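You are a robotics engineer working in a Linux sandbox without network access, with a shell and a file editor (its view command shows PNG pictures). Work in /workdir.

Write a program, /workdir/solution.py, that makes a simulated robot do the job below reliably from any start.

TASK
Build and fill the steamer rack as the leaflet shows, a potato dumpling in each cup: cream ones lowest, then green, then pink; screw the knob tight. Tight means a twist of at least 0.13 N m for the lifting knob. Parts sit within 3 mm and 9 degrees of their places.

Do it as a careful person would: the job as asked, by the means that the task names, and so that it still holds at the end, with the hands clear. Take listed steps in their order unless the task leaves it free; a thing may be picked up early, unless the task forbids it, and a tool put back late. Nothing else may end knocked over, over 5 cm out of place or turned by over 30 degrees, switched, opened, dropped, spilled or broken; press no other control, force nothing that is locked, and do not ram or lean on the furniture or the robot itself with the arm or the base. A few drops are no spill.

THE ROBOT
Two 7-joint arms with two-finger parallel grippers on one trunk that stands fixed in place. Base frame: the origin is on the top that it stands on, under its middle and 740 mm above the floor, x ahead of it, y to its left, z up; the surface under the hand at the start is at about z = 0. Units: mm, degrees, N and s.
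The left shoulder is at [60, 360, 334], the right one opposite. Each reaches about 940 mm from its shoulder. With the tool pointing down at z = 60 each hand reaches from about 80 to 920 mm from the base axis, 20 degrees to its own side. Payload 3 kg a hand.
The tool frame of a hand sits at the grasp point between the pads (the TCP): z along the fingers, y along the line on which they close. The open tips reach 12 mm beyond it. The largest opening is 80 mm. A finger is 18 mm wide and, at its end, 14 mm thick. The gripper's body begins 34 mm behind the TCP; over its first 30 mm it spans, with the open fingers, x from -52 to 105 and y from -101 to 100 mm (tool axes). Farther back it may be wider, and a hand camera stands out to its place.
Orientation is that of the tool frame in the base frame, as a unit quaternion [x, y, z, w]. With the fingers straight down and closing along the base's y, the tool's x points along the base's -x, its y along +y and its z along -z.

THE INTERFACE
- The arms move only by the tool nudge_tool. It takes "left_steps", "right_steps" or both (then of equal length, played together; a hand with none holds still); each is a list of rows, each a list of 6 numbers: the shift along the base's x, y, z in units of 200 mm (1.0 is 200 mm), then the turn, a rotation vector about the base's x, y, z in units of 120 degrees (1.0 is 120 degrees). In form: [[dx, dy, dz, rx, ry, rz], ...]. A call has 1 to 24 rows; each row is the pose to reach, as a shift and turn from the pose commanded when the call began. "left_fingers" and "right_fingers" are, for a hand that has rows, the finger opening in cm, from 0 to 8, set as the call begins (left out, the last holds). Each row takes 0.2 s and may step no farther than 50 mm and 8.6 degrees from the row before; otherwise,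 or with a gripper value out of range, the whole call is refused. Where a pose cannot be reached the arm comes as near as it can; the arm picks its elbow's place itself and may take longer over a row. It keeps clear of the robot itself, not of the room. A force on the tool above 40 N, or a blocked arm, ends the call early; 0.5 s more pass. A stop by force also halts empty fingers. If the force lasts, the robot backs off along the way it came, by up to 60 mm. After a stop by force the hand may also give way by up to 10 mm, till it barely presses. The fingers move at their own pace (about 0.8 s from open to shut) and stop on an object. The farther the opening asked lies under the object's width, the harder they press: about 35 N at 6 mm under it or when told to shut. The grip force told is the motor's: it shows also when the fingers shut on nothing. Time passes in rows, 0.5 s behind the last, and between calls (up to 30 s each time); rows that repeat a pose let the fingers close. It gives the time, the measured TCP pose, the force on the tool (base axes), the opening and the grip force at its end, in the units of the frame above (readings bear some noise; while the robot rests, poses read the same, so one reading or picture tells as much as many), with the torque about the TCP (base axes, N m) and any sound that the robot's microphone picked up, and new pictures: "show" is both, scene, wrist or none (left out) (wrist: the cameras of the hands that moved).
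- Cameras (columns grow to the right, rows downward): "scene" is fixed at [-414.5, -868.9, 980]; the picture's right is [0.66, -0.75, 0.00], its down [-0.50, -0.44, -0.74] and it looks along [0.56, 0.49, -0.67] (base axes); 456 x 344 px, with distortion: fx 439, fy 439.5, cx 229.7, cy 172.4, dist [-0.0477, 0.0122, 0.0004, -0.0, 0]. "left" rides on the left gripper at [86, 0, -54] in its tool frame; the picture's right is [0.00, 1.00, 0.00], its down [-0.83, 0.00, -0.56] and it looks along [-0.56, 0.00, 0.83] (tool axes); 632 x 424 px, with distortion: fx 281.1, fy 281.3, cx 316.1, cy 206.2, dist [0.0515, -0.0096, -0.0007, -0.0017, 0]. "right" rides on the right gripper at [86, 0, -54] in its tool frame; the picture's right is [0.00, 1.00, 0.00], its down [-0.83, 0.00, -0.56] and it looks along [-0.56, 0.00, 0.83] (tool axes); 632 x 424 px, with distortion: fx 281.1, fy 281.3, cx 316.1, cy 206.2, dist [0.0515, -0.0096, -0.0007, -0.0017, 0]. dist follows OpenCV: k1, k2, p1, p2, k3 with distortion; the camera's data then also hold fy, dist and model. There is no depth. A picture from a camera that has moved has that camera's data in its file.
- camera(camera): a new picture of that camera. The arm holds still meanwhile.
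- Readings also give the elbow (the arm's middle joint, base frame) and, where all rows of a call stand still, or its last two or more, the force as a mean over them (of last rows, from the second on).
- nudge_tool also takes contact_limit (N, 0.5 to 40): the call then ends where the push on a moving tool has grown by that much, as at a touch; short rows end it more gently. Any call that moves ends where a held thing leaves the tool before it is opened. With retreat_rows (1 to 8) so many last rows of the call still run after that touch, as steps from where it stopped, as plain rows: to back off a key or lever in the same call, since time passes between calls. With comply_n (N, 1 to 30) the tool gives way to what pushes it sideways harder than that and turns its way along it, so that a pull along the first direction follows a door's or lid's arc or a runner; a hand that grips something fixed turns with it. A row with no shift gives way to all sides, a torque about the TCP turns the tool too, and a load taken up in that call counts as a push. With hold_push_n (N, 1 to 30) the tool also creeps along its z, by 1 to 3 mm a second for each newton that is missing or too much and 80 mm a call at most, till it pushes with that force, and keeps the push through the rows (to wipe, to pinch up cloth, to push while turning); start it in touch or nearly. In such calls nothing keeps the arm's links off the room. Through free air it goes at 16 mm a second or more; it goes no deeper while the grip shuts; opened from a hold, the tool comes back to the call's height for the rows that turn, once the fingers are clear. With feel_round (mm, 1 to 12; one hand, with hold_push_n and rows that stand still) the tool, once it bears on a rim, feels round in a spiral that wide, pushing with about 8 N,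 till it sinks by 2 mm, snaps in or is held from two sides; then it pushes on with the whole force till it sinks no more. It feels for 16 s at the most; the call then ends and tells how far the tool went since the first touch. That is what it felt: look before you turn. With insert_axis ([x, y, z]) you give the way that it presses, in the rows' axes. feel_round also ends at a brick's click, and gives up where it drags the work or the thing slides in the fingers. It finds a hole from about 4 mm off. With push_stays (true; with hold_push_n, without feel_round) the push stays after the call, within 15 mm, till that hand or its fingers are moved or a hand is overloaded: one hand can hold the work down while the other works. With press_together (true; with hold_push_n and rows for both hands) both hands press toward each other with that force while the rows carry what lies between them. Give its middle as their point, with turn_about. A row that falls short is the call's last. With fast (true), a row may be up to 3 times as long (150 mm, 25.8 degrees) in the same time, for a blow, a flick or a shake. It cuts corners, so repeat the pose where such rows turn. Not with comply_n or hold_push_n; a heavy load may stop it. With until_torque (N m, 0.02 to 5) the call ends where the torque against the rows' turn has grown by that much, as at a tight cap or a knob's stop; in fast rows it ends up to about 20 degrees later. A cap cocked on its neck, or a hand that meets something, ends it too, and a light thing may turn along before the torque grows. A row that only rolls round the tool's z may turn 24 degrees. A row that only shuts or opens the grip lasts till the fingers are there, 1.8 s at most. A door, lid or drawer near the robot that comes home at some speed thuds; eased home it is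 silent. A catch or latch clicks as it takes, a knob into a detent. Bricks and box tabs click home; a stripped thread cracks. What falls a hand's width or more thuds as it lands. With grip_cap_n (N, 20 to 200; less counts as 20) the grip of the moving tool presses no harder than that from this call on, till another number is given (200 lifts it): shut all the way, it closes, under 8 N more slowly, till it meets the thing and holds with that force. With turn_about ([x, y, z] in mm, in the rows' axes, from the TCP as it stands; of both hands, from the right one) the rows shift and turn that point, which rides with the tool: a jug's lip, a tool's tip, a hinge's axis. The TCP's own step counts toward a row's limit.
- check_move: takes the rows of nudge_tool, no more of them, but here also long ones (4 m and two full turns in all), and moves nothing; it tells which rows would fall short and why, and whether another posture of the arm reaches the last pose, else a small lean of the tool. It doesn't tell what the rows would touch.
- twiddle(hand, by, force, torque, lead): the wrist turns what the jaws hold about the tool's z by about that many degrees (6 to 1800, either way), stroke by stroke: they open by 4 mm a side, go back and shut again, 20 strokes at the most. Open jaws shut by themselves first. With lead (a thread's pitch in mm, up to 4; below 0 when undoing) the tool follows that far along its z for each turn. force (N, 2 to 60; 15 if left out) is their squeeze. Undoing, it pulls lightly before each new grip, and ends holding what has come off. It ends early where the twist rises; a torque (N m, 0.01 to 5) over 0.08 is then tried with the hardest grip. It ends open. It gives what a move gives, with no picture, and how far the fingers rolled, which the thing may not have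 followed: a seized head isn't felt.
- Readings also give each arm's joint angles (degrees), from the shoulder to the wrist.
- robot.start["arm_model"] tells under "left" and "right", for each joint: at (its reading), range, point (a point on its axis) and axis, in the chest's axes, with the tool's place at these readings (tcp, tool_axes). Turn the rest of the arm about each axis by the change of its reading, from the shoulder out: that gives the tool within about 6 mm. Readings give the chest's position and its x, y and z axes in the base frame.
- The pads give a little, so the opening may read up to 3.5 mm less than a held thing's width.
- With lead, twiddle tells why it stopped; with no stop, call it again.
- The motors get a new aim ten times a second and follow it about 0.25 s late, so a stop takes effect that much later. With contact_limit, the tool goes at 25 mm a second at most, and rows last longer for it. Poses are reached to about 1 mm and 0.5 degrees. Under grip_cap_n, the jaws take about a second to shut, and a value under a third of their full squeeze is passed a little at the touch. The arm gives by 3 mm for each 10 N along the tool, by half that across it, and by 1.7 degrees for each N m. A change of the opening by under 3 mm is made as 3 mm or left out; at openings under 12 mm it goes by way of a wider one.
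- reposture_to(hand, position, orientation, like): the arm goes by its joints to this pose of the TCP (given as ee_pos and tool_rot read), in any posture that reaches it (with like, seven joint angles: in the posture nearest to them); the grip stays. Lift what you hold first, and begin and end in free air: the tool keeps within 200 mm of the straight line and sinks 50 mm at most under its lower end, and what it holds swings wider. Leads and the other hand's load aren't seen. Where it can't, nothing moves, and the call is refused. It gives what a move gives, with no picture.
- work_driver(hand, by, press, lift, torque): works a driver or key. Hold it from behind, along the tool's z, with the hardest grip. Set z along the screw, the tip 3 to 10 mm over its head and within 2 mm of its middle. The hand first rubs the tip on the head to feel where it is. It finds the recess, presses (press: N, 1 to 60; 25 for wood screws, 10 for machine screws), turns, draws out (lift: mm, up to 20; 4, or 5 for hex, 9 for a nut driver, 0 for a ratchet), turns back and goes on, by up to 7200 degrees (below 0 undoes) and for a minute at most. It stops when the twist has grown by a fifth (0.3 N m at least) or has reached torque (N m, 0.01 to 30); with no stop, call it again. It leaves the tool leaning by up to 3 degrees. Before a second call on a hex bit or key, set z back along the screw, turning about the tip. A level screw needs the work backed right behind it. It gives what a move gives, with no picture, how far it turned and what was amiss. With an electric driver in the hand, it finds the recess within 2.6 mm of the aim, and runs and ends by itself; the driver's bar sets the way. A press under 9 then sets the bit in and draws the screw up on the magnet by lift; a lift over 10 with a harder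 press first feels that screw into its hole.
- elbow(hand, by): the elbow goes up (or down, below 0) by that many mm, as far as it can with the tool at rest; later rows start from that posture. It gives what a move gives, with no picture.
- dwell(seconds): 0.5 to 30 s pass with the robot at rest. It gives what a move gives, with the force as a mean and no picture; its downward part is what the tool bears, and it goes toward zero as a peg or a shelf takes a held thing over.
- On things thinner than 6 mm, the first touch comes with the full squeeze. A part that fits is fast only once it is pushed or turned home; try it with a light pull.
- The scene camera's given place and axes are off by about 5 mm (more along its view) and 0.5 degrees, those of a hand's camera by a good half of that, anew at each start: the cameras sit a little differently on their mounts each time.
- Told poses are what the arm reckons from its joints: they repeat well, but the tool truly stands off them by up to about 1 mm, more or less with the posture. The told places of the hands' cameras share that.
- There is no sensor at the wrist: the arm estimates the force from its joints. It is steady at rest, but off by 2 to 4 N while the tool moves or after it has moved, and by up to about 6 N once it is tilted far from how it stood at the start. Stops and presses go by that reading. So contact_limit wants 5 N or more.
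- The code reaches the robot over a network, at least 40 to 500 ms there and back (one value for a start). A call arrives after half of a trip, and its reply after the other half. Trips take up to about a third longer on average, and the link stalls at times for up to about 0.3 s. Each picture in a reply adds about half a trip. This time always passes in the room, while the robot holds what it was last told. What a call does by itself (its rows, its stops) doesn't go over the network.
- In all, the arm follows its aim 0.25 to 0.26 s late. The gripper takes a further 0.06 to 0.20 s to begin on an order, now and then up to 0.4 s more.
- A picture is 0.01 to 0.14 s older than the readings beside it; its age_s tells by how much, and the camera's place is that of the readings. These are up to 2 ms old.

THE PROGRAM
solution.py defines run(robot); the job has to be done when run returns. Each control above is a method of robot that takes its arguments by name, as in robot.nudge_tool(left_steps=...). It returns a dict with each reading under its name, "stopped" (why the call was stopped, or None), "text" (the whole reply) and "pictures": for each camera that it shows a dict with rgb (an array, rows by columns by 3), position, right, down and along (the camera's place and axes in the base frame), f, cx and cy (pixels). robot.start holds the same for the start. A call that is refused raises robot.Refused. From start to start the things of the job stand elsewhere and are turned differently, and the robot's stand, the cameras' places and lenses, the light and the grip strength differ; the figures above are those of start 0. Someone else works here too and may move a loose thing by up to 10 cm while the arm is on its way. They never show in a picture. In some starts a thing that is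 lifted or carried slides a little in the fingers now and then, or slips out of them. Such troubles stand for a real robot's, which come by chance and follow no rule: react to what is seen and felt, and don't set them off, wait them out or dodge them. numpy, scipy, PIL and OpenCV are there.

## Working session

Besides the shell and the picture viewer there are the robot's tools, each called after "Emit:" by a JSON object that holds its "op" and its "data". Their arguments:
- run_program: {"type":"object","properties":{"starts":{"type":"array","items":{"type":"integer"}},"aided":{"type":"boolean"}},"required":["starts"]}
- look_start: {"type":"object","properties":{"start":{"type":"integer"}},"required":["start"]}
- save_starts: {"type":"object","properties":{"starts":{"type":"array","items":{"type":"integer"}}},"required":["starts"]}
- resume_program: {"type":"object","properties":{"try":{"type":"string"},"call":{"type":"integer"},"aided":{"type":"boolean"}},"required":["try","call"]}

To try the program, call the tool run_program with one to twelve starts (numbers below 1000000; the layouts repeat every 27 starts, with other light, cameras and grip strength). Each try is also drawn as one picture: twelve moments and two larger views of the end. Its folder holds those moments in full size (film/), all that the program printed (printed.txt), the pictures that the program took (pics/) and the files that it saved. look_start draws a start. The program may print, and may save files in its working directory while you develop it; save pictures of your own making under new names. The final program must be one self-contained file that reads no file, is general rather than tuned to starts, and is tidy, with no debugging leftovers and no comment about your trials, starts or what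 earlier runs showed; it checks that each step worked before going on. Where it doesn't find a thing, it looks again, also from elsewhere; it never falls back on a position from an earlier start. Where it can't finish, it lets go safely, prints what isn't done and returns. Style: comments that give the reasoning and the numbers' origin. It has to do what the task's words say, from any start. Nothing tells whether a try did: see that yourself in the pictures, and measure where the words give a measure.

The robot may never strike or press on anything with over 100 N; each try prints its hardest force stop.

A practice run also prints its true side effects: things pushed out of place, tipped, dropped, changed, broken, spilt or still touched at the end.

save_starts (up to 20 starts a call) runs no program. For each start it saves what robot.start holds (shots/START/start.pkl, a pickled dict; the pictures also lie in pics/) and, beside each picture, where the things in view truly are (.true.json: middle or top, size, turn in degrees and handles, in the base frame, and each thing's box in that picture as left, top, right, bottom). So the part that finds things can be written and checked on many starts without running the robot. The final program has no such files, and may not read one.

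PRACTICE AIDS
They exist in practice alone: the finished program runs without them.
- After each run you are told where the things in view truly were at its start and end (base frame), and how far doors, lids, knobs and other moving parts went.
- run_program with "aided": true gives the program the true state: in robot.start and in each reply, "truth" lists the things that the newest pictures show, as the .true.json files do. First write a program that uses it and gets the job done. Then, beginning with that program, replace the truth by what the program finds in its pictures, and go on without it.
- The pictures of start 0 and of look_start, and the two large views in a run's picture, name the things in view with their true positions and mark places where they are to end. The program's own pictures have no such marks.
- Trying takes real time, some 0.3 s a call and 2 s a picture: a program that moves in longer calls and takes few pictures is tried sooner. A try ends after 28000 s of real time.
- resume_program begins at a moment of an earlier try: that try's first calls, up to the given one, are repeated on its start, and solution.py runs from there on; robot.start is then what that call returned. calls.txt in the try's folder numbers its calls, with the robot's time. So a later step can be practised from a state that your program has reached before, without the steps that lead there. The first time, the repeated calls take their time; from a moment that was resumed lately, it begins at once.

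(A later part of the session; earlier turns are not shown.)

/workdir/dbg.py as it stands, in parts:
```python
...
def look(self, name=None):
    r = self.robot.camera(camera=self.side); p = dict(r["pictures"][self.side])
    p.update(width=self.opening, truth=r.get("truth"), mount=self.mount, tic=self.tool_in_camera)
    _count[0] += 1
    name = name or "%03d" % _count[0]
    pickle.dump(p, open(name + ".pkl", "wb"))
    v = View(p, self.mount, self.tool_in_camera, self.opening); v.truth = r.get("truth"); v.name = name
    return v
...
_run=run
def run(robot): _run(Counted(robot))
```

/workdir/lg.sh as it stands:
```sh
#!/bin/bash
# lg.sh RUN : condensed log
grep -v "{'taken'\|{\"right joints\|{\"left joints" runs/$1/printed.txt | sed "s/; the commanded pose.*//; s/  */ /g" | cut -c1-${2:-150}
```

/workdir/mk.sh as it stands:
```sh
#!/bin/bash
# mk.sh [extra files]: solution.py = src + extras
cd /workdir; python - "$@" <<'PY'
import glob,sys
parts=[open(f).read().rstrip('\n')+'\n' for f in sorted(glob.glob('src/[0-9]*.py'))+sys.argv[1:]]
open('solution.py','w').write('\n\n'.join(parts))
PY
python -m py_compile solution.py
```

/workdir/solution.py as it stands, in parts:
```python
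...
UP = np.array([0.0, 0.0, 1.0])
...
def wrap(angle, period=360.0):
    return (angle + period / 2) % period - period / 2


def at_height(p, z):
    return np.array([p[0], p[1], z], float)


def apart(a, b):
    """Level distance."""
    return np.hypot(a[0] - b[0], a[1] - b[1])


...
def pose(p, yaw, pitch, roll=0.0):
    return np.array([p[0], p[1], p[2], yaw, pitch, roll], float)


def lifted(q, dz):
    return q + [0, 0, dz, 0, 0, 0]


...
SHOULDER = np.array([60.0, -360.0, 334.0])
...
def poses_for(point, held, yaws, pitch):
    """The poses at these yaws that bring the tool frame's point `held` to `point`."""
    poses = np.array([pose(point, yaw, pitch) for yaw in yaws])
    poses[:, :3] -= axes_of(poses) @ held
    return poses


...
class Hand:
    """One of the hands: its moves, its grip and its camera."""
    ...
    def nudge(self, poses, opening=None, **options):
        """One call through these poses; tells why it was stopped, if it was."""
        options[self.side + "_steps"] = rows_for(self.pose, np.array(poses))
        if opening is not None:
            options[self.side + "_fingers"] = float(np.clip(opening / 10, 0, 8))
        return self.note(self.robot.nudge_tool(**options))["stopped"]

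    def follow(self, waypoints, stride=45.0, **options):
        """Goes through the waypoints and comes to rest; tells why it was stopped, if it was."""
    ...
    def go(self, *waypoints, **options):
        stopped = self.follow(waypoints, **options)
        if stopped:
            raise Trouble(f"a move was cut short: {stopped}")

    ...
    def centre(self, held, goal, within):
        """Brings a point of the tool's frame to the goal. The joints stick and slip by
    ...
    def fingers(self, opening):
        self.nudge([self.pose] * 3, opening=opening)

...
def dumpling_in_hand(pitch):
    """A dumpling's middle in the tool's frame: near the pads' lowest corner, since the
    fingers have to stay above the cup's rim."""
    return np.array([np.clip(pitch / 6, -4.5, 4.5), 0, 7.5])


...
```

```bash
cd /workdir && ./lg.sh 028_start37 | head -30; echo; ./lg.sh 028_start38 | grep -v 'cup \|rings\|seen\|rack \|post' | head -70; echo;  ./lg.sh 028_start53 | grep  'grip\|!\|Look' | cut -c1-110; grep -h '"size"' -A3 shots/*/pics/*scene.true.json | tr -d ' \n' | sed 's/--/\n/g' | sort | uniq -c | sort -rn | head
```

```text
Looking again: the post is not where it was
# 0 tray call 28 pic 9 t 45.0 cpu 8
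Looking again: the post is not where it was
# 1 tray call 56 pic 18 t 89.5 cpu 16
Looking again: the post is not where it was
# 2 tray call 84 pic 27 t 133.6 cpu 24
 post [-0.13 1.28 0. ] -12.42
# 3 tray call 112 pic 36 t 179.8 cpu 34
 stand [ 396.62 -213.53 0. ] [ 388.06 -199.99 0. ] 38.42 40.55
 post [1.14 0.25 0. ] 0.11
Looking again: the post is not where it was
# 4 tray call 140 pic 43 t 217.3 cpu 36
 post [-1.04 0.44 0. ] 0.22
# 5 tray call 164 pic 51 t 249.5 cpu 40
Looking again: the post is not where it was
# 6 tray call 173 pic 54 t 258.0 cpu 41
 post [-0.21 0.46 0. ] -0.39
# 7 tray call 197 pic 62 t 290.0 cpu 46
Looking again: the post is not where it was
# 8 tray call 206 pic 65 t 298.4 cpu 46
Not done: the leaflet's steps from the tray on.

# 0 tray call 28 pic 9 t 41.5 cpu 9
 stand [ 331.91 -197.18 0. ] [ 361.74 -192.74 0. ] 33.07 32.72
 grip [452.28 -13.5 22. 86.17 -45. 0. ] [ 0.42 -0.3 0.6 ] 24.3 31.1
 in hand [-0.79 -1.14 0.53] [-0.26 -0.04 -0.03]
 lowest [ 365.96 -191.99 97.09 29.71 -44.64 0.19] 51
 in hand [ 0. -0. 0.02] [ 0.06 -0.01 -0. ]
 in hand [-0.01 0.01 0.01] [ 0. -0.01 -0.01]
 stud [array([ -0.09, -0.18, 189. ])] [ 0.22 0.04 177.15]
 in hand [-0.1 -0.14 0.05] [-0.19 0.4 -0.06]
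 wiggled None [ -0.08 0.29 167.8 ] [ 3.5 -2.9 -2.7]
 lowered None [ 0.32 0.19 75.6 ] [ 2.7 -1.8 -1.6]
 seated [ 0.59 -0.45 -0.49] -0.14 0.03
# 1 tube call 83 pic 22 t 122.2 cpu 11
 grip [ 223.08 -302.85 22. 65. -45. 0. ] [-0.58 -0.15 0.1 ] 21.9 31.0
 in hand [-1.89 -0.18 -0.39] [0. 0. 0.]
 lowest [ 365.55 -189.95 97.48 55.01 -45. 0.08] 33
 in hand [-0.24 -0.42 1.89] [0. 0. 0.]
 in hand [ 0.12 0.24 -1.15] [0. 0. 0.]
 stud [array([ -0.26, -0.37, 189. ])] [ 0.01 0.21 176.46]
 in hand [0. 0.06 0. ] [0. 0. 0.]
 wiggled None [ -0.49 0.62 167.69] [ 3.9 -2.1 0. ]
 lowered None [-0.05 0.25 75.29] [ 1.3 -0.2 -0.6]
# 2 cream call 117 pic 28 t 178.4 cpu 13
 margins [7.65 7.71 7.28 7.88]
 plan 3 [ 239.51 -615.86 10. ] [ 239.01 -615.51 33.06 -35. -25. 0. ] [ 406.96 -205.8 64.18 -55. -25. 0. ]
 grip [ 240.73 -614.35 33.06 -35. -25. 0. ] [-0.03 -0.05 0.14] 34.7 3.5
 in hand [1.56 2.03 0. ] [0. 0. 0.]
 in hand [-0.27 -1.05 0. ] [0. 0. 0.]
 in hand [-0.14 0.34 0. ] [0. 0. 0.]
# 3 cream call 139 pic 33 t 217.2 cpu 18
 margins [7.61 7.4 7.28]
 plan 2 [ 237.79 -479.85 10. ] [ 238.26 -480.24 33.22 -40. -35. 0. ] [ 349.06 -239.57 64.49 -65. -35. 0. ]
 ! 146 nudge_tool 233.7 {'stopped': 'stopped in row 3 (right hand): the held thing left the tool
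 grip [ 239.41 -479.99 33.22 -40. -35. 0. ] [ 0.29 -0.41 -0.22] 30.2 16.9
Looking again: the fingers missed the cream dumpling
# 4 cream call 146 pic 34 t 233.7 cpu 22
# 5 cream call 169 pic 41 t 265.4 cpu 27
 margins [5.69 7.69 7.39]
 plan 2 [ 384.41 -614.04 10. ] [ 383.91 -613.69 33.06 -35. -25. 0. ] [ 348.49 -238.05 64.18 -65. -25. 0. ]
 grip [ 385.37 -613.07 33.06 -35. -25. 0. ] [0.33 0.37 0.24] 35.0 2.6
 in hand [0.71 1.88 0. ] [0. 0. 0.]
 in hand [ 0.49 -0.84 0. ] [0. 0. 0.]
 in hand [0.17 0.54 0. ] [0. 0. 0.]
# 6 cream call 192 pic 46 t 304.9 cpu 31
 margins [5.69 7.39]
 plan 0 [ 311.88 -614.98 10. ] [ 311.38 -614.63 33.06 -35. -25. 0. ] [ 375.57 -148.15 64.18 115. -25. 0. ]
 grip [ 312.7 -613.66 33.06 -35. -25. 0. ] [ 0.6 -0.14 -0.56] 35.0 2.9
 in hand [2.2 2.91 0. ] [0. 0. 0.]
 in hand [1.17 1.28 0. ] [0. 0. 0.]
 in hand [ 0.27 -1.01 0. ] [0. 0. 0.]
# 7 cream call 213 pic 51 t 341.4 cpu 34
 margins [5.57]
 plan 1 [ 237.9 -480.25 10. ] [ 238.95 -479.37 33.14 40. -40. 0. ] [ 315.74 -178.69 64.48 125. -40. 0. ]
 grip [ 239.46 -478.18 33.14 40. -40. 0. ] [0.04 0.28 0.46] 35.0 2.9
Looking again: the cream dumpling is not in the fingers as it was
# 8 cream call 223 pic 53 t 359.1 cpu 36
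# 9 cream call 248 pic 60 t 395.4 cpu 40
 margins [4.49]
 plan 1 [ 237.76 -479.22 10. ] [ 237.3 -478.83 33.06 -40. -25. 0. ] [ 316.79 -180.56 64.18 120. -25. 0. ]
 ! 258 nudge_tool 415.9 {'stopped': 'stopped in row 3 (right hand): the held thing left the tool
 grip [ 237.95 -478.6 33.06 -40. -25. 0. ] [-0.25 -0.2 0.04] 34.2 2.7
Looking again: the cream dumpling is not in the fingers as it was
# 10 cream call 260 pic 62 t 417.8 cpu 42
# 11 cream call 286 pic 69 t 454.1 cpu 47
 margins [3.51]
 plan 1 [ 237.23 -479.58 10. ] [ 236.97 -479.03 33.06 -65. -25. 0. ] [ 316.76 -180.75 64.18 120. -25. 0. ]
 grip [ 238.02 -479.03 33.06 -65. -25. 0. ] [ 0.38 -0.57 -0.66] 34.7 1.7
 in hand [2.5 0.44 0. ] [0. 0. 0.]
Looking again: there is no clear way
# 12 cream call 312 pic 71 t 472.8 cpu 48

Looking again: the post is not where it was
 grip [459.23 -7.21 22. 76.01 -45. 0. ] [0.17 0.31 0. ] 24.1 41.1
 grip [ 196.2 -134.02 23. 90. -38. 0. ] [-0. -0.48 0.1 ] 22.1 41.4
 grip [ 407.76 -530.49 33.06 -15. -25. 0. ] [ 0.24 -0.11 0.94] 34.6 2.8
 ! 161 nudge_tool 252.0 {'stopped': 'stopped in row 3 (right hand): the held thing left the tool
 grip [ 271.71 -580.55 33.06 -15. -25. 0. ] [-0.21 0.55 0.34] 35.0 2.7
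 grip [ 339.59 -555.56 33.06 -15. -25. 0. ] [ 0.21 -0.04 0.24] 35.0 2.2
 ! 202 nudge_tool 321.9 {'stopped': 'stopped in row 3 (right hand): the held thing left the tool
 grip [ 225.78 -453.49 33.22 -30. -35. 0. ] [0.02 0.59 0.48] 34.0 3.3
 grip [273.25 -17.13 22. 97.99 -45. 0. ] [ 0.25 0.23 -0.2 ] 24.1 41.2
 grip [ 225.79 -184.86 23. 125. -38. 0. ] [-0.29 -0.54 -0. ] 21.8 41.3
 grip [ 315.72 -492.16 33.06 -15. -25. 0. ] [-0.12 0.16 0.24] 35.3 2.8
 grip [ 336.03 -339.56 33.06 -50. -25. 0. ] [0.37 0.56 0.04] 35.0 3.2
 grip [ 249.08 -517.2 33.22 -10. -35. 0. ] [-0.08 -0.3 0.38] 34.6 2.7
 grip [ 383.02 -467.34 33.06 -15. -25. 0. ] [ 0.48 -0.46 -0.06] 35.0 3.1
 grip [276.45 204.17 22. 100.49 -45. 0. ] [0.15 0.43 0.6 ] 24.1 40.9
 grip [ 166.16 -221.68 22. 70. -45. 0. ] [ 0.04 0.48 -0.3 ] 21.4 41.4
 grip [ 359.73 -403.5 33.06 20. -25. 0. ] [0.27 0.1 0.24] 35.0 3.0
 grip [ 269.66 -364.67 33.22 -20. -35. 0. ] [-0.16 0.67 0.38] 34.6 3.5
 ! 490 nudge_tool 784.3 {'stopped': 'stopped in row 3 (right hand): the held thing left the tool
 grip [ 292.92 -428.01 33.22 15. -35. 0. ] [ 0.18 -0.39 0.38] 33.7 1.8
 grip [ 203.83 -389.69 32.77 -10. -50. 0. ] [ 0.37 -0.21 -0.57] 35.0 2.1
 grip [563.59 168.4 19.5 110. -35. 0. ] [ 0.61 -0.2 -0.3 ] 24.1 41.1
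 ! 547 nudge_tool 865.9 {'stopped': 'stopped in row 5 (right hand): the held thing left the tool
Looking again: a move was cut short: stopped in row 5 (right hand): the held thing left the tool
Looking again: there is no clear way
Looking again: there is no clear way
Looking again: there is no clear way
Looking again: there is no clear way
Looking again: there is no clear way
      1 {"time_s":0.0,"things":[{"name":"steamerfoot","centre":[396.0,-215.0,94.0],"size":[136.0,136.0,189.0],"yaw":-102.0,"tilt":0,"foot_top_z":[0.0,189.0],"box":[234,124,280,170]},{"name":"plaindumpling","centre":[270.0,-609.0,25.0],"size":[40.0,38.0,29.0],"yaw":-72.0,"tilt":0,"foot_top_z":[10.0,39.0]},{"name":"plaindumpling","centre":[406.0,-564.0,25.0],"size":[40.0,38.0,29.0],"yaw":-72.0,"tilt":0,"foot_top_z":[10.0,39.0]},{"name":"plaindumpling","centre":[338.0,-587.0,25.0],"size":[40.0,38.0,29.0],"yaw":-72.0,"tilt":0,"foot_top_z":[10.0,39.0]},{"name":"plaindumpling","centre":[227.0,-480.0,25.0],"size":[40.0,38.0,29.0],"yaw":-72.0,"tilt":0,"foot_top_z":[10.0,39.0],"box":[339,203,354,217]},{"name":"steamertray","centre":[261.0,-19.0,9.0],"size":[152.0,152.0,18.0],"yaw":-95.0,"tilt":0,"foot_top_z":[0.0,18.0],"box":[162,162,213,214]},{"name":"spacertube","centre":[181.0,-221.0,14.0],"size":[23.0,22.0,28.0],"yaw":-92.0,"tilt":0,"foot_top_z":[0.0,28.0],"box":[250,215,259,224]},{"name":"spinachdumpling","centre":[385.0,-499.0,25.0],"size":[40.0,38.0,29.0],"yaw":-72.0,"tilt":0,"foot_top_z":[10.0,39.0],"box":[348,149,360,163]},{"name":"spinachdumpling","centre":[342.0,-370.0,25.0],"size":[40.0,38.0,29.0],"yaw":-72.0,"tilt":0,"foot_top_z":[10.0,39.0],"box":[303,161,316,174]},{"name":"spinachdumpling","centre":[248.0,-545.0,25.0],"size":[40.0,38.0,29.0],"yaw":-72.0,"tilt":0,"foot_top_z":[10.0,39.0],"box":[362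,200,368,210]},{"name":"spinachdumpling","centre":[317.0,-522.0,25.0],"size":[40.0,38.0,29.0],"yaw":-72.0,"tilt":0,"foot_top_z":[10.0,39.0],"box":[355,174,358,186]},{"name":"steamertray","centre":[474.0,-21.0,9.0],"size":[152.0,152.0,18.0],"yaw":-106.0,"tilt":0,"foot_top_z":[0.0,18.0],"box":[169,94,220,143]},{"name":"spacertube","centre":[238.0,-151.0,14.0],"size":[23.0,22.0,28.0],"yaw":-76.0,"tilt":0,"foot_top_z":[0.0,28.0],"box":[228,194,235,202]},{"name":"beetdumpling","centre":[295.0,-458.0,25.0],"size":[40.0,38.0,29.0],"yaw":-72.0,"tilt":0,"foot_top_z":[10.0,39.0],"box":[333,179,347,192]},{"name":"beetdumpling","centre":[364.0,-435.0,25.0],"size":[40.0,38.0,29.0],"yaw":-72.0,"tilt":0,"foot_top_z":[10.0,39.0],"box":[325,155,339,168]},{"name":"beetdumpling","centre":[205.0,-416.0,25.0],"size":[40.0,38.0,29.0],"yaw":-72.0,"tilt":0,"foot_top_z":[10.0,39.0],"box":[317,209,331,223]}]}
      1 {"time_s":0.0,"things":[{"name":"steamerfoot","centre":[393.0,-225.0,94.0],"size":[136.0,136.0,189.0],"yaw":-108.0,"tilt":0,"foot_top_z":[0.0,189.0],"box":[212,109,256,177]},{"name":"plaindumpling","centre":[223.0,-590.0,25.0],"size":[40.0,38.0,29.0],"yaw":-101.0,"tilt":0,"foot_top_z":[10.0,39.0],"box":[334,123,346,133]},{"name":"plaindumpling","centre":[365.0,-617.0,25.0],"size":[40.0,38.0,29.0],"yaw":-101.0,"tilt":0,"foot_top_z":[10.0,39.0],"box":[302,108,313,118]},{"name":"plaindumpling","centre":[294.0,-603.0,25.0],"size":[40.0,38.0,29.0],"yaw":-101.0,"tilt":0,"foot_top_z":[10.0,39.0],"box":[317,115,329,126]},{"name":"plaindumpling","centre":[249.0,-456.0,25.0],"size":[40.0,38.0,29.0],"yaw":-101.0,"tilt":0,"foot_top_z":[10.0,39.0],"box":[308,136,321,148]},{"name":"steamertray","centre":[267.0,-36.0,9.0],"size":[152.0,152.0,18.0],"yaw":-89.0,"tilt":0,"foot_top_z":[0.0,18.0],"box":[218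,196,257,238]},{"name":"spacertube","centre":[273.0,-258.0,14.0],"size":[23.0,22.0,28.0],"yaw":-66.0,"tilt":0,"foot_top_z":[0.0,28.0],"box":[270,165,278,177]},{"name":"spinachdumpling","centre":[378.0,-550.0,25.0],"size":[40.0,38.0,29.0],"yaw":-101.0,"tilt":0,"foot_top_z":[10.0,39.0],"box":[289,114,301,124]},{"name":"spinachdumpling","centre":[404.0,-417.0,25.0],"size":[40.0,38.0,29.0],"yaw":-101.0,"tilt":0,"foot_top_z":[10.0,39.0],"box":[261,126,273,137]},{"name":"spinachdumpling","centre":[236.0,-523.0,25.0],"size":[40.0,38.0,29.0],"yaw":-101.0,"tilt":0,"foot_top_z":[10.0,39.0],"box":[321,130,334,141]},{"name":"spinachdumpling","centre":[307.0,-537.0,25.0],"size":[40.0,38.0,29.0],"yaw":-101.0,"tilt":0,"foot_top_z":[10.0,39.0],"box":[305,121,316,132]},{"name":"steamertray","centre":[455.0,-20.0,9.0],"size":[152.0,152.0,18.0],"yaw":-103.0,"tilt":0,"foot_top_z":[0.0,18.0],"box":[161,172,199,188]},{"name":"spacertube","centre":[221.0,-159.0,14.0],"size":[23.0,22.0,28.0],"yaw":-110.0,"tilt":0,"foot_top_z":[0.0,28.0],"box":[265,189,274,202]},{"name":"beetdumpling","centre":[320.0,-470.0,25.0],"size":[40.0,38.0,29.0],"yaw":-101.0,"tilt":0,"foot_top_z":[10.0,39.0],"box":[291,128,303,139]},{"name":"beetdumpling","centre":[391.0,-484.0,25.0],"size":[40.0,38.0,29.0],"yaw":-101.0,"tilt":0,"foot_top_z":[10.0,39.0],"box":[276,120,287,131]},{"name":"beetdumpling","centre":[262.0,-389.0,25.0],"size":[40.0,38.0,29.0],"yaw":-101.0,"tilt":0,"foot_top_z":[10.0,39.0],"box":[294,144,307,156]}]}
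      1 {"time_s":0.0,"things":[{"name":"steamerfoot","centre":[387.0,-215.0,94.0],"size":[136.0,136.0,189.0],"yaw":-114.0,"tilt":0,"foot_top_z":[0.0,189.0],"box":[216,109,264,177]},{"name":"plaindumpling","centre":[267.0,-606.0,25.0],"size":[40.0,38.0,29.0],"yaw":-80.0,"tilt":0,"foot_top_z":[10.0,39.0],"box":[285,279,303,298]},{"name":"plaindumpling","centre":[409.0,-582.0,25.0],"size":[40.0,38.0,29.0],"yaw":-80.0,"tilt":0,"foot_top_z":[10.0,39.0],"box":[326,240,344,257]},{"name":"plaindumpling","centre":[338.0,-594.0,25.0],"size":[40.0,38.0,29.0],"yaw":-80.0,"tilt":0,"foot_top_z":[10.0,39.0],"box":[306,258,325,277]},{"name":"plaindumpling","centre":[244.0,-472.0,25.0],"size":[40.0,38.0,29.0],"yaw":-80.0,"tilt":0,"foot_top_z":[10.0,39.0],"box":[241,238,258,255]},{"name":"steamertray","centre":[237.0,-25.0,9.0],"size":[152.0,152.0,18.0],"yaw":-97.0,"tilt":0,"foot_top_z":[0.0,18.0],"box":[152,122,189,159]},{"name":"spacertube","centre":[174.0,-229.0,14.0],"size":[23.0,22.0,28.0],"yaw":-88.0,"tilt":0,"foot_top_z":[0.0,28.0],"box":[172,186,180,198]},{"name":"spinachdumpling","centre":[398.0,-515.0,25.0],"size":[40.0,38.0,29.0],"yaw":-80.0,"tilt":0,"foot_top_z":[10.0,39.0],"box":[304,222,321,238]},{"name":"spinachdumpling","centre":[375.0,-381.0,25.0],"size":[40.0,38.0,29.0],"yaw":-80.0,"tilt":0,"foot_top_z":[10.0,39.0],"box":[264,188,279,203]},{"name":"spinachdumpling","centre":[256.0,-539.0,25.0],"size":[40.0,38.0,29.0],"yaw":-80.0,"tilt":0,"foot_top_z":[10.0,39.0],"box":[262,258,280,276]},{"name":"spinachdumpling","centre":[327.0,-527.0,25.0],"size":[40.0,38.0,29.0],"yaw":-80.0,"tilt":0,"foot_top_z":[10.0,39.0],"box":[284,239,301,256]},{"name":"steamertray","centre":[424.0,-18.0,9.0],"size":[152.0,152.0,18.0],"yaw":-90.0,"tilt":0,"foot_top_z":[0.0,18.0],"box":[191,101,239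,133]},{"name":"spacertube","centre":[246.0,-191.0,14.0],"size":[23.0,22.0,28.0],"yaw":-81.0,"tilt":0,"foot_top_z":[0.0,28.0],"box":[188,165,197,178]},{"name":"beetdumpling","centre":[315.0,-460.0,25.0],"size":[40.0,38.0,29.0],"yaw":-80.0,"tilt":0,"foot_top_z":[10.0,39.0],"box":[263,221,280,237]},{"name":"beetdumpling","centre":[386.0,-448.0,25.0],"size":[40.0,38.0,29.0],"yaw":-80.0,"tilt":0,"foot_top_z":[10.0,39.0],"box":[283,204,299,220]},{"name":"beetdumpling","centre":[233.0,-405.0,25.0],"size":[40.0,38.0,29.0],"yaw":-80.0,"tilt":0,"foot_top_z":[10.0,39.0],"box":[221,220,238,236]}]}
      1 {"time_s":0.0,"things":[{"name":"steamerfoot","centre":[385.0,-217.0,94.0],"size":[136.0,136.0,189.0],"yaw":-103.0,"tilt":0,"foot_top_z":[0.0,189.0],"box":[209,131,263,211]},{"name":"plaindumpling","centre":[229.0,-582.0,25.0],"size":[40.0,38.0,29.0],"yaw":-93.0,"tilt":0,"foot_top_z":[10.0,39.0],"box":[360,141,375,155]},{"name":"plaindumpling","centre":[373.0,-590.0,25.0],"size":[40.0,38.0,29.0],"yaw":-93.0,"tilt":0,"foot_top_z":[10.0,39.0],"box":[319,119,333,132]},{"name":"plaindumpling","centre":[301.0,-586.0,25.0],"size":[40.0,38.0,29.0],"yaw":-93.0,"tilt":0,"foot_top_z":[10.0,39.0],"box":[339,130,353,144]},{"name":"plaindumpling","centre":[236.0,-446.0,25.0],"size":[40.0,38.0,29.0],"yaw":-93.0,"tilt":0,"foot_top_z":[10.0,39.0],"box":[330,162,345,177]},{"name":"steamertray","centre":[246.0,-22.0,9.0],"size":[152.0,152.0,18.0],"yaw":-93.0,"tilt":0,"foot_top_z":[0.0,18.0],"box":[185,240,257,300]},{"name":"spacertube","centre":[247.0,-149.0,14.0],"size":[23.0,22.0,28.0],"yaw":-72.0,"tilt":0,"foot_top_z":[0.0,28.0],"box":[255,225,265,240]},{"name":"spinachdumpling","centre":[376.0,-522.0,25.0],"size":[40.0,38.0,29.0],"yaw":-93.0,"tilt":0,"foot_top_z":[10.0,39.0],"box":[304,129,318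,142]},{"name":"spinachdumpling","centre":[384.0,-386.0,25.0],"size":[40.0,38.0,29.0],"yaw":-93.0,"tilt":0,"foot_top_z":[10.0,39.0],"box":[272,148,287,162]},{"name":"spinachdumpling","centre":[232.0,-514.0,25.0],"size":[40.0,38.0,29.0],"yaw":-93.0,"tilt":0,"foot_top_z":[10.0,39.0],"box":[345,152,361,166]},{"name":"spinachdumpling","centre":[304.0,-518.0,25.0],"size":[40.0,38.0,29.0],"yaw":-93.0,"tilt":0,"foot_top_z":[10.0,39.0],"box":[324,140,339,153]},{"name":"steamertray","centre":[473.0,-7.0,9.0],"size":[152.0,152.0,18.0],"yaw":-92.0,"tilt":0,"foot_top_z":[0.0,18.0],"box":[116,195,181,244]},{"name":"spacertube","centre":[217.0,-200.0,14.0],"size":[23.0,22.0,28.0],"yaw":-98.0,"tilt":0,"foot_top_z":[0.0,28.0],"box":[279,220,290,235]},{"name":"beetdumpling","centre":[308.0,-450.0,25.0],"size":[40.0,38.0,29.0],"yaw":-93.0,"tilt":0,"foot_top_z":[10.0,39.0],"box":[308,150,324,164]},{"name":"beetdumpling","centre":[380.0,-454.0,25.0],"size":[40.0,38.0,29.0],"yaw":-93.0,"tilt":0,"foot_top_z":[10.0,39.0],"box":[288,138,302,152]},{"name":"beetdumpling","centre":[240.0,-378.0,25.0],"size":[40.0,38.0,29.0],"yaw":-93.0,"tilt":0,"foot_top_z":[10.0,39.0],"box":[314,174,330,189]}]}
< truncated 496 characters >ing","centre":[291.0,-610.0,25.0],"size":[40.0,38.0,29.0],"yaw":-93.0,"tilt":0,"foot_top_z":[10.0,39.0],"box":[292,266,311,284]},{"name":"plaindumpling","centre":[227.0,-471.0,25.0],"size":[40.0,38.0,29.0],"yaw":-93.0,"tilt":0,"foot_top_z":[10.0,39.0],"box":[232,234,250,251]},{"name":"steamertray","centre":[256.0,-25.0,9.0],"size":[152.0,152.0,18.0],"yaw":-86.0,"tilt":0,"foot_top_z":[0.0,18.0],"box":[160,125,194,157]},{"name":"spacertube","centre":[225.0,-137.0,14.0],"size":[23.0,22.0,28.0],"yaw":-86.0,"tilt":0,"foot_top_z":[0.0,28.0],"box":[172,157,180,168]},{"name":"spinachdumpling","centre":[367.0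,-546.0,25.0],"size":[40.0,38.0,29.0],"yaw":-93.0,"tilt":0,"foot_top_z":[10.0,39.0],"box":[300,230,317,247]},{"name":"spinachdumpling","centre":[374.0,-411.0,25.0],"size":[40.0,38.0,29.0],"yaw":-93.0,"tilt":0,"foot_top_z":[10.0,39.0],"box":[268,192,283,208]},{"name":"spinachdumpling","centre":[223.0,-539.0,25.0],"size":[40.0,38.0,29.0],"yaw":-93.0,"tilt":0,"foot_top_z":[10.0,39.0],"box":[247,256,266,274]},{"name":"spinachdumpling","centre":[295.0,-543.0,25.0],"size":[40.0,38.0,29.0],"yaw":-93.0,"tilt":0,"foot_top_z":[10.0,39.0],"box":[275,243,292,260]},{"name":"steamertray","centre":[447.0,-34.0,9.0],"size":[152.0,152.0,18.0],"yaw":-101.0,"tilt":0,"foot_top_z":[0.0,18.0],"box":[200,108,246,137]},{"name":"spacertube","centre":[265.0,-189.0,14.0],"size":[23.0,22.0,28.0],"yaw":-67.0,"tilt":0,"foot_top_z":[0.0,28.0],"box":[193,162,201,174]},{"name":"beetdumpling","centre":[299.0,-475.0,25.0],"size":[40.0,38.0,29.0],"yaw":-93.0,"tilt":0,"foot_top_z":[10.0,39.0],"box":[258,222,276,238]},{"name":"beetdumpling","centre":[370.0,-478.0,25.0],"size":[40.0,38.0,29.0],"yaw":-93.0,"tilt":0,"foot_top_z":[10.0,39.0],"box":[283,210,300,226]},{"name":"beetdumpling","centre":[230.0,-403.0,25.0],"size":[40.0,38.0,29.0],"yaw":-93.0,"tilt":0,"foot_top_z":[10.0,39.0],"box":[218,214,235,230]}]}
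      1 {"time_s":0.0,"things":[{"name":"steamerfoot","centre":[384.0,-209.0,94.0],"size":[136.0,136.0,189.0],"yaw":-96.0,"tilt":0,"foot_top_z":[0.0,189.0],"box":[222,138,260,199]},{"name":"plaindumpling","centre":[233.0,-556.0,25.0],"size":[40.0,38.0,29.0],"yaw":-93.0,"tilt":0,"foot_top_z":[10.0,39.0],"box":[295,261,311,276]},{"name":"plaindumpling","centre":[377.0,-563.0,25.0],"size":[40.0,38.0,29.0],"yaw":-93.0,"tilt":0,"foot_top_z":[10.0,39.0],"box":[326,230,341,244]},{"name":"plaindumpling","centre":[305.0,-559.0,25.0],"size":[40.0,38.0,29.0],"yaw":-93.0,"tilt":0,"foot_top_z":[10.0,39.0],"box":[311,245,326,259]},{"name":"plaindumpling","centre":[240.0,-420.0,25.0],"size":[40.0,38.0,29.0],"yaw":-93.0,"tilt":0,"foot_top_z":[10.0,39.0],"box":[256,233,271,247]},{"name":"steamertray","centre":[253.0,-23.0,9.0],"size":[152.0,152.0,18.0],"yaw":-80.0,"tilt":0,"foot_top_z":[0.0,18.0],"box":[147,169,174,196]},{"name":"spinachdumpling","centre":[380.0,-495.0,25.0],"size":[40.0,38.0,29.0],"yaw":-93.0,"tilt":0,"foot_top_z":[10.0,39.0],"box":[307,218,321,231]},{"name":"spinachdumpling","centre":[387.0,-359.0,25.0],"size":[40.0,38.0,29.0],"yaw":-93.0,"tilt":0,"foot_top_z":[10.0,39.0],"box":[271,196,284,208]},{"name":"spinachdumpling","centre":[237.0,-488.0,25.0],"size":[40.0,38.0,29.0],"yaw":-93.0,"tilt":0,"foot_top_z":[10.0,39.0],"box":[275,247,290,261]},{"name":"spinachdumpling","centre":[309.0,-492.0,25.0],"size":[40.0,38.0,29.0],"yaw":-93.0,"tilt":0,"foot_top_z":[10.0,39.0],"box":[292,232,306,246]},{"name":"steamertray","centre":[459.0,-21.0,9.0],"size":[152.0,152.0,18.0],"yaw":-95.0,"tilt":0,"foot_top_z":[0.0,18.0],"box":[201,136,234,164]},{"name":"beetdumpling","centre":[312.0,-424.0,25.0],"size":[40.0,38.0,29.0],"yaw":-93.0,"tilt":0,"foot_top_z":[10.0,39.0],"box":[273,220,287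,233]},{"name":"beetdumpling","centre":[384.0,-427.0,25.0],"size":[40.0,38.0,29.0],"yaw":-93.0,"tilt":0,"foot_top_z":[10.0,39.0],"box":[288,206,302,220]},{"name":"beetdumpling","centre":[243.0,-352.0,25.0],"size":[40.0,38.0,29.0],"yaw":-93.0,"tilt":0,"foot_top_z":[10.0,39.0],"box":[239,220,253,235]},{"name":"beetdumpling","centre":[315.0,-356.0,25.0],"size":[40.0,38.0,29.0],"yaw":-93.0,"tilt":0,"foot_top_z":[10.0,39.0],"box":[255,207,269,220]},{"name":"steamertray","centre":[274.0,205.0,9.0],"size":[152.0,152.0,18.0],"yaw":-76.0,"tilt":0,"foot_top_z":[0.0,18.0],"box":[109,137,142,162]}]}
      1 {"time_s":0.0,"things":[{"name":"steamerfoot","centre":[379.0,-217.0,94.0],"size":[136.0,136.0,189.0],"yaw":-109.0,"tilt":0,"foot_top_z":[0.0,189.0],"box":[215,121,256,177]},{"name":"plaindumpling","centre":[255.0,-604.0,25.0],"size":[40.0,38.0,29.0],"yaw":-72.0,"tilt":0,"foot_top_z":[10.0,39.0],"box":[336,112,348,122]},{"name":"plaindumpling","centre":[392.0,-561.0,25.0],"size":[40.0,38.0,29.0],"yaw":-72.0,"tilt":0,"foot_top_z":[10.0,39.0],"box":[298,97,310,107]},{"name":"plaindumpling","centre":[324.0,-583.0,25.0],"size":[40.0,38.0,29.0],"yaw":-72.0,"tilt":0,"foot_top_z":[10.0,39.0],"box":[317,104,329,115]},{"name":"plaindumpling","centre":[214.0,-475.0,25.0],"size":[40.0,38.0,29.0],"yaw":-72.0,"tilt":0,"foot_top_z":[10.0,39.0],"box":[321,138,333,150]},{"name":"steamertray","centre":[269.0,-16.0,9.0],"size":[152.0,152.0,18.0],"yaw":-88.0,"tilt":0,"foot_top_z":[0.0,18.0],"box":[184,197,236,245]},{"name":"spacertube","centre":[175.0,-142.0,14.0],"size":[23.0,22.0,28.0],"yaw":-94.0,"tilt":0,"foot_top_z":[0.0,28.0],"box":[259,208,267,219]},{"name":"spinachdumpling","centre":[372.0,-496.0,25.0],"size":[40.0,38.0,29.0],"yaw":-72.0,"tilt":0,"foot_top_z":[10.0,39.0],"box":[291,108,301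,119]},{"name":"spinachdumpling","centre":[330.0,-366.0,25.0],"size":[40.0,38.0,29.0],"yaw":-72.0,"tilt":0,"foot_top_z":[10.0,39.0],"box":[273,134,285,146]},{"name":"spinachdumpling","centre":[235.0,-540.0,25.0],"size":[40.0,38.0,29.0],"yaw":-72.0,"tilt":0,"foot_top_z":[10.0,39.0],"box":[329,124,340,136]},{"name":"spinachdumpling","centre":[303.0,-518.0,25.0],"size":[40.0,38.0,29.0],"yaw":-72.0,"tilt":0,"foot_top_z":[10.0,39.0],"box":[309,116,321,127]},{"name":"steamertray","centre":[463.0,-27.0,9.0],"size":[152.0,152.0,18.0],"yaw":-95.0,"tilt":0,"foot_top_z":[0.0,18.0],"box":[149,156,197,198]},{"name":"spacertube","centre":[245.0,-140.0,14.0],"size":[23.0,22.0,28.0],"yaw":-121.0,"tilt":0,"foot_top_z":[0.0,28.0],"box":[242,192,251,204]},{"name":"beetdumpling","centre":[282.0,-453.0,25.0],"size":[40.0,38.0,29.0],"yaw":-72.0,"tilt":0,"foot_top_z":[10.0,39.0],"box":[301,129,313,141]},{"name":"beetdumpling","centre":[351.0,-431.0,25.0],"size":[40.0,38.0,29.0],"yaw":-72.0,"tilt":0,"foot_top_z":[10.0,39.0],"box":[281,121,294,132]},{"name":"beetdumpling","centre":[193.0,-410.0,25.0],"size":[40.0,38.0,29.0],"yaw":-72.0,"tilt":0,"foot_top_z":[10.0,39.0],"box":[313,152,326,164]}]}
      1 {"time_s":0.0,"things":[{"name":"steamerfoot","centre":[378.0,-217.0,94.0],"size":[136.0,136.0,189.0],"yaw":-78.0,"tilt":0,"foot_top_z":[0.0,189.0],"box":[232,141,265,188]},{"name":"plaindumpling","centre":[227.0,-615.0,25.0],"size":[40.0,38.0,29.0],"yaw":-85.0,"tilt":0,"foot_top_z":[10.0,39.0],"box":[288,244,299,256]},{"name":"plaindumpling","centre":[370.0,-601.0,25.0],"size":[40.0,38.0,29.0],"yaw":-85.0,"tilt":0,"foot_top_z":[10.0,39.0],"box":[312,223,324,234]},{"name":"plaindumpling","centre":[299.0,-608.0,25.0],"size":[40.0,38.0,29.0],"yaw":-85.0,"tilt":0,"foot_top_z":[10.0,39.0],"box":[300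,234,312,244]},{"name":"plaindumpling","centre":[214.0,-479.0,25.0],"size":[40.0,38.0,29.0],"yaw":-85.0,"tilt":0,"foot_top_z":[10.0,39.0],"box":[258,225,269,235]},{"name":"steamertray","centre":[276.0,-30.0,9.0],"size":[152.0,152.0,18.0],"yaw":-84.0,"tilt":0,"foot_top_z":[0.0,18.0],"box":[184,163,192,176]},{"name":"spinachdumpling","centre":[364.0,-533.0,25.0],"size":[40.0,38.0,29.0],"yaw":-85.0,"tilt":0,"foot_top_z":[10.0,39.0],"box":[298,213,308,224]},{"name":"spinachdumpling","centre":[351.0,-398.0,25.0],"size":[40.0,38.0,29.0],"yaw":-85.0,"tilt":0,"foot_top_z":[10.0,39.0],"box":[269,196,280,205]},{"name":"spinachdumpling","centre":[220.0,-547.0,25.0],"size":[40.0,38.0,29.0],"yaw":-85.0,"tilt":0,"foot_top_z":[10.0,39.0],"box":[273,235,283,245]},{"name":"spinachdumpling","centre":[292.0,-540.0,25.0],"size":[40.0,38.0,29.0],"yaw":-85.0,"tilt":0,"foot_top_z":[10.0,39.0],"box":[285,224,297,235]},{"name":"steamertray","centre":[491.0,-21.0,9.0],"size":[152.0,152.0,18.0],"yaw":-102.0,"tilt":0,"foot_top_z":[0.0,18.0],"box":[221,134,255,156]},{"name":"beetdumpling","centre":[286.0,-472.0,25.0],"size":[40.0,38.0,29.0],"yaw":-85.0,"tilt":0,"foot_top_z":[10.0,39.0],"box":[271,214,282,225]},{"name":"beetdumpling","centre":[357.0,-465.0,25.0],"size":[40.0,38.0,29.0],"yaw":-85.0,"tilt":0,"foot_top_z":[10.0,39.0],"box":[283,204,294,214]},{"name":"beetdumpling","centre":[207.0,-411.0,25.0],"size":[40.0,38.0,29.0],"yaw":-85.0,"tilt":0,"foot_top_z":[10.0,39.0],"box":[244,215,255,225]},{"name":"beetdumpling","centre":[279.0,-405.0,25.0],"size":[40.0,38.0,29.0],"yaw":-85.0,"tilt":0,"foot_top_z":[10.0,39.0],"box":[257,205,268,215]},{"name":"steamertray","centre":[230.0,182.0,9.0],"size":[152.0,152.0,18.0],"yaw":-75.0,"tilt":0,"foot_top_z":[0.0,18.0],"box":[149,138,175,158]}]}
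      1 {"time_s":0.0,"things":[{"name":"steamerfoot","centre":[377.0,-229.0,94.0],"size":[136.0,136.0,189.0],"yaw":-108.0,"tilt":0,"foot_top_z":[0.0,189.0],"box":[218,134,261,199]},{"name":"plaindumpling","centre":[250.0,-588.0,25.0],"size":[40.0,38.0,29.0],"yaw":-89.0,"tilt":0,"foot_top_z":[10.0,39.0],"box":[290,258,307,273]},{"name":"plaindumpling","centre":[394.0,-584.0,25.0],"size":[40.0,38.0,29.0],"yaw":-89.0,"tilt":0,"foot_top_z":[10.0,39.0],"box":[326,231,341,245]},{"name":"plaindumpling","centre":[322.0,-586.0,25.0],"size":[40.0,38.0,29.0],"yaw":-89.0,"tilt":0,"foot_top_z":[10.0,39.0],"box":[309,244,325,259]},{"name":"plaindumpling","centre":[247.0,-452.0,25.0],"size":[40.0,38.0,29.0],"yaw":-89.0,"tilt":0,"foot_top_z":[10.0,39.0],"box":[252,230,267,244]},{"name":"spinachdumpling","centre":[393.0,-516.0,25.0],"size":[40.0,38.0,29.0],"yaw":-89.0,"tilt":0,"foot_top_z":[10.0,39.0],"box":[307,218,321,232]},{"name":"spinachdumpling","centre":[390.0,-380.0,25.0],"size":[40.0,38.0,29.0],"yaw":-89.0,"tilt":0,"foot_top_z":[10.0,39.0],"box":[271,196,284,208]},{"name":"spinachdumpling","centre":[249.0,-520.0,25.0],"size":[40.0,38.0,29.0],"yaw":-89.0,"tilt":0,"foot_top_z":[10.0,39.0],"box":[270,244,286,258]},{"name":"spinachdumpling","centre":[321.0,-518.0,25.0],"size":[40.0,38.0,29.0],"yaw":-89.0,"tilt":0,"foot_top_z":[10.0,39.0],"box":[289,230,304,244]},{"name":"steamertray","centre":[460.0,-10.0,9.0],"size":[152.0,152.0,18.0],"yaw":-104.0,"tilt":0,"foot_top_z":[0.0,18.0],"box":[197,136,238,161]},{"name":"spacertube","centre":[258.0,-197.0,14.0],"size":[23.0,22.0,28.0],"yaw":-89.0,"tilt":0,"foot_top_z":[0.0,28.0],"box":[200,187,207,199]},{"name":"beetdumpling","centre":[319.0,-450.0,25.0],"size":[40.0,38.0,29.0],"yaw":-89.0,"tilt":0,"foot_top_z":[10.0,39.0],"box":[270,218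,285,231]},{"name":"beetdumpling","centre":[391.0,-448.0,25.0],"size":[40.0,38.0,29.0],"yaw":-89.0,"tilt":0,"foot_top_z":[10.0,39.0],"box":[288,206,302,220]},{"name":"beetdumpling","centre":[246.0,-384.0,25.0],"size":[40.0,38.0,29.0],"yaw":-89.0,"tilt":0,"foot_top_z":[10.0,39.0],"box":[235,217,249,231]},{"name":"beetdumpling","centre":[318.0,-382.0,25.0],"size":[40.0,38.0,29.0],"yaw":-89.0,"tilt":0,"foot_top_z":[10.0,39.0],"box":[253,206,267,219]},{"name":"steamertray","centre":[277.0,195.0,9.0],"size":[152.0,152.0,18.0],"yaw":-70.0,"tilt":0,"foot_top_z":[0.0,18.0],"box":[121,134,146,155]}]}
      1 {"time_s":0.0,"things":[{"name":"steamerfoot","centre":[375.0,-206.0,94.0],"size":[136.0,136.0,189.0],"yaw":-93.0,"tilt":0,"foot_top_z":[0.0,189.0],"box":[221,130,263,191]},{"name":"plaindumpling","centre":[224.0,-588.0,25.0],"size":[40.0,38.0,29.0],"yaw":-99.0,"tilt":0,"foot_top_z":[10.0,39.0],"box":[285,269,301,285]},{"name":"plaindumpling","centre":[367.0,-610.0,25.0],"size":[40.0,38.0,29.0],"yaw":-99.0,"tilt":0,"foot_top_z":[10.0,39.0],"box":[329,246,344,261]},{"name":"plaindumpling","centre":[296.0,-599.0,25.0],"size":[40.0,38.0,29.0],"yaw":-99.0,"tilt":0,"foot_top_z":[10.0,39.0],"box":[307,258,323,272]},{"name":"plaindumpling","centre":[245.0,-453.0,25.0],"size":[40.0,38.0,29.0],"yaw":-99.0,"tilt":0,"foot_top_z":[10.0,39.0],"box":[256,233,271,247]},{"name":"steamertray","centre":[228.0,-17.0,9.0],"size":[152.0,152.0,18.0],"yaw":-85.0,"tilt":0,"foot_top_z":[0.0,18.0],"box":[148,159,154,178]},{"name":"spinachdumpling","centre":[377.0,-543.0,25.0],"size":[40.0,38.0,29.0],"yaw":-99.0,"tilt":0,"foot_top_z":[10.0,39.0],"box":[313,229,328,244]},{"name":"spinachdumpling","centre":[398.0,-408.0,25.0],"size":[40.0,38.0,29.0],"yaw":-99.0,"tilt":0,"foot_top_z":[10.0,39.0],"box":[285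,198,298,211]},{"name":"spinachdumpling","centre":[235.0,-521.0,25.0],"size":[40.0,38.0,29.0],"yaw":-99.0,"tilt":0,"foot_top_z":[10.0,39.0],"box":[270,250,285,265]},{"name":"spinachdumpling","centre":[306.0,-532.0,25.0],"size":[40.0,38.0,29.0],"yaw":-99.0,"tilt":0,"foot_top_z":[10.0,39.0],"box":[293,239,307,254]},{"name":"steamertray","centre":[453.0,-23.0,9.0],"size":[152.0,152.0,18.0],"yaw":-100.0,"tilt":0,"foot_top_z":[0.0,18.0],"box":[204,126,246,154]},{"name":"spacertube","centre":[249.0,-215.0,14.0],"size":[23.0,22.0,28.0],"yaw":-82.0,"tilt":0,"foot_top_z":[0.0,28.0],"box":[208,187,216,199]},{"name":"beetdumpling","centre":[316.0,-464.0,25.0],"size":[40.0,38.0,29.0],"yaw":-99.0,"tilt":0,"foot_top_z":[10.0,39.0],"box":[278,223,293,237]},{"name":"beetdumpling","centre":[388.0,-475.0,25.0],"size":[40.0,38.0,29.0],"yaw":-99.0,"tilt":0,"foot_top_z":[10.0,39.0],"box":[298,213,312,227]},{"name":"beetdumpling","centre":[256.0,-386.0,25.0],"size":[40.0,38.0,29.0],"yaw":-99.0,"tilt":0,"foot_top_z":[10.0,39.0],"box":[243,217,257,230]},{"name":"beetdumpling","centre":[327.0,-397.0,25.0],"size":[40.0,38.0,29.0],"yaw":-99.0,"tilt":0,"foot_top_z":[10.0,39.0],"box":[264,207,279,220]}]}
```

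```bash
cd /workdir
cat > ex13.py <<'E'
def run(robot):
    H=Hand(robot,'right'); Hand(robot,'left').go(pose([380,480,500],0,0))
    H.go(pose([350,-520,300],-20,-25))
    D=[t for t in H.look().truth if 'dumpling' in t['name']]
    D.sort(key=lambda t:-apart(t['centre'],SHOULDER))
    def rd(): return '%.1f/%.1f'%(H.opening,H.grip)
    for k,X in enumerate((37.5,37,36.5,36,35.5,35)):
      for j,off in enumerate((0,18)):
        d=D[k]; at=at_height(d['centre'],10)
        yaw=wrap(d['yaw']+off+20,36)-20
        g=poses_for(at+14.5*UP,dumpling_in_hand(-25),[yaw],-25)[0]
        H.fingers(52); H.go(lifted(g,45)); H.go(g,stride=10); H.centre(np.zeros(3),g[:3],0.7)
        out=[X,off]
        st=H.nudge([H.pose],opening=X); out+=[rd()+('!' if st else '')]
        for _ in range(2): st=H.nudge([H.pose]); out+=[rd()+('!' if st else '')]
        st=H.follow([lifted(g,35)],stride=10); out+=['up',rd()+('!' if st else '')]
        st=H.follow([lifted(g,60),lifted(g,60)+[80,60,0,30,0,0],lifted(g,60),lifted(g,35)],stride=28); out+=['sw',rd()+('!' if st else '')]
        v=H.look(); t=min([t for t in v.truth if 'dumpling' in t['name']],key=lambda t:np.linalg.norm(t['centre']-H.pose[:3]))
        out+=[np.array(t['centre'])-at,t['tilt']]
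        H.follow([lifted(g,0.5)],stride=10); H.fingers(52); H.go(lifted(g,45)); print(*out)
E
./mk.sh dbg.py ex13.py; sed -i 's/^def run(robot): _run(Counted(robot))$//' solution.py
```

```text
(no output)
```

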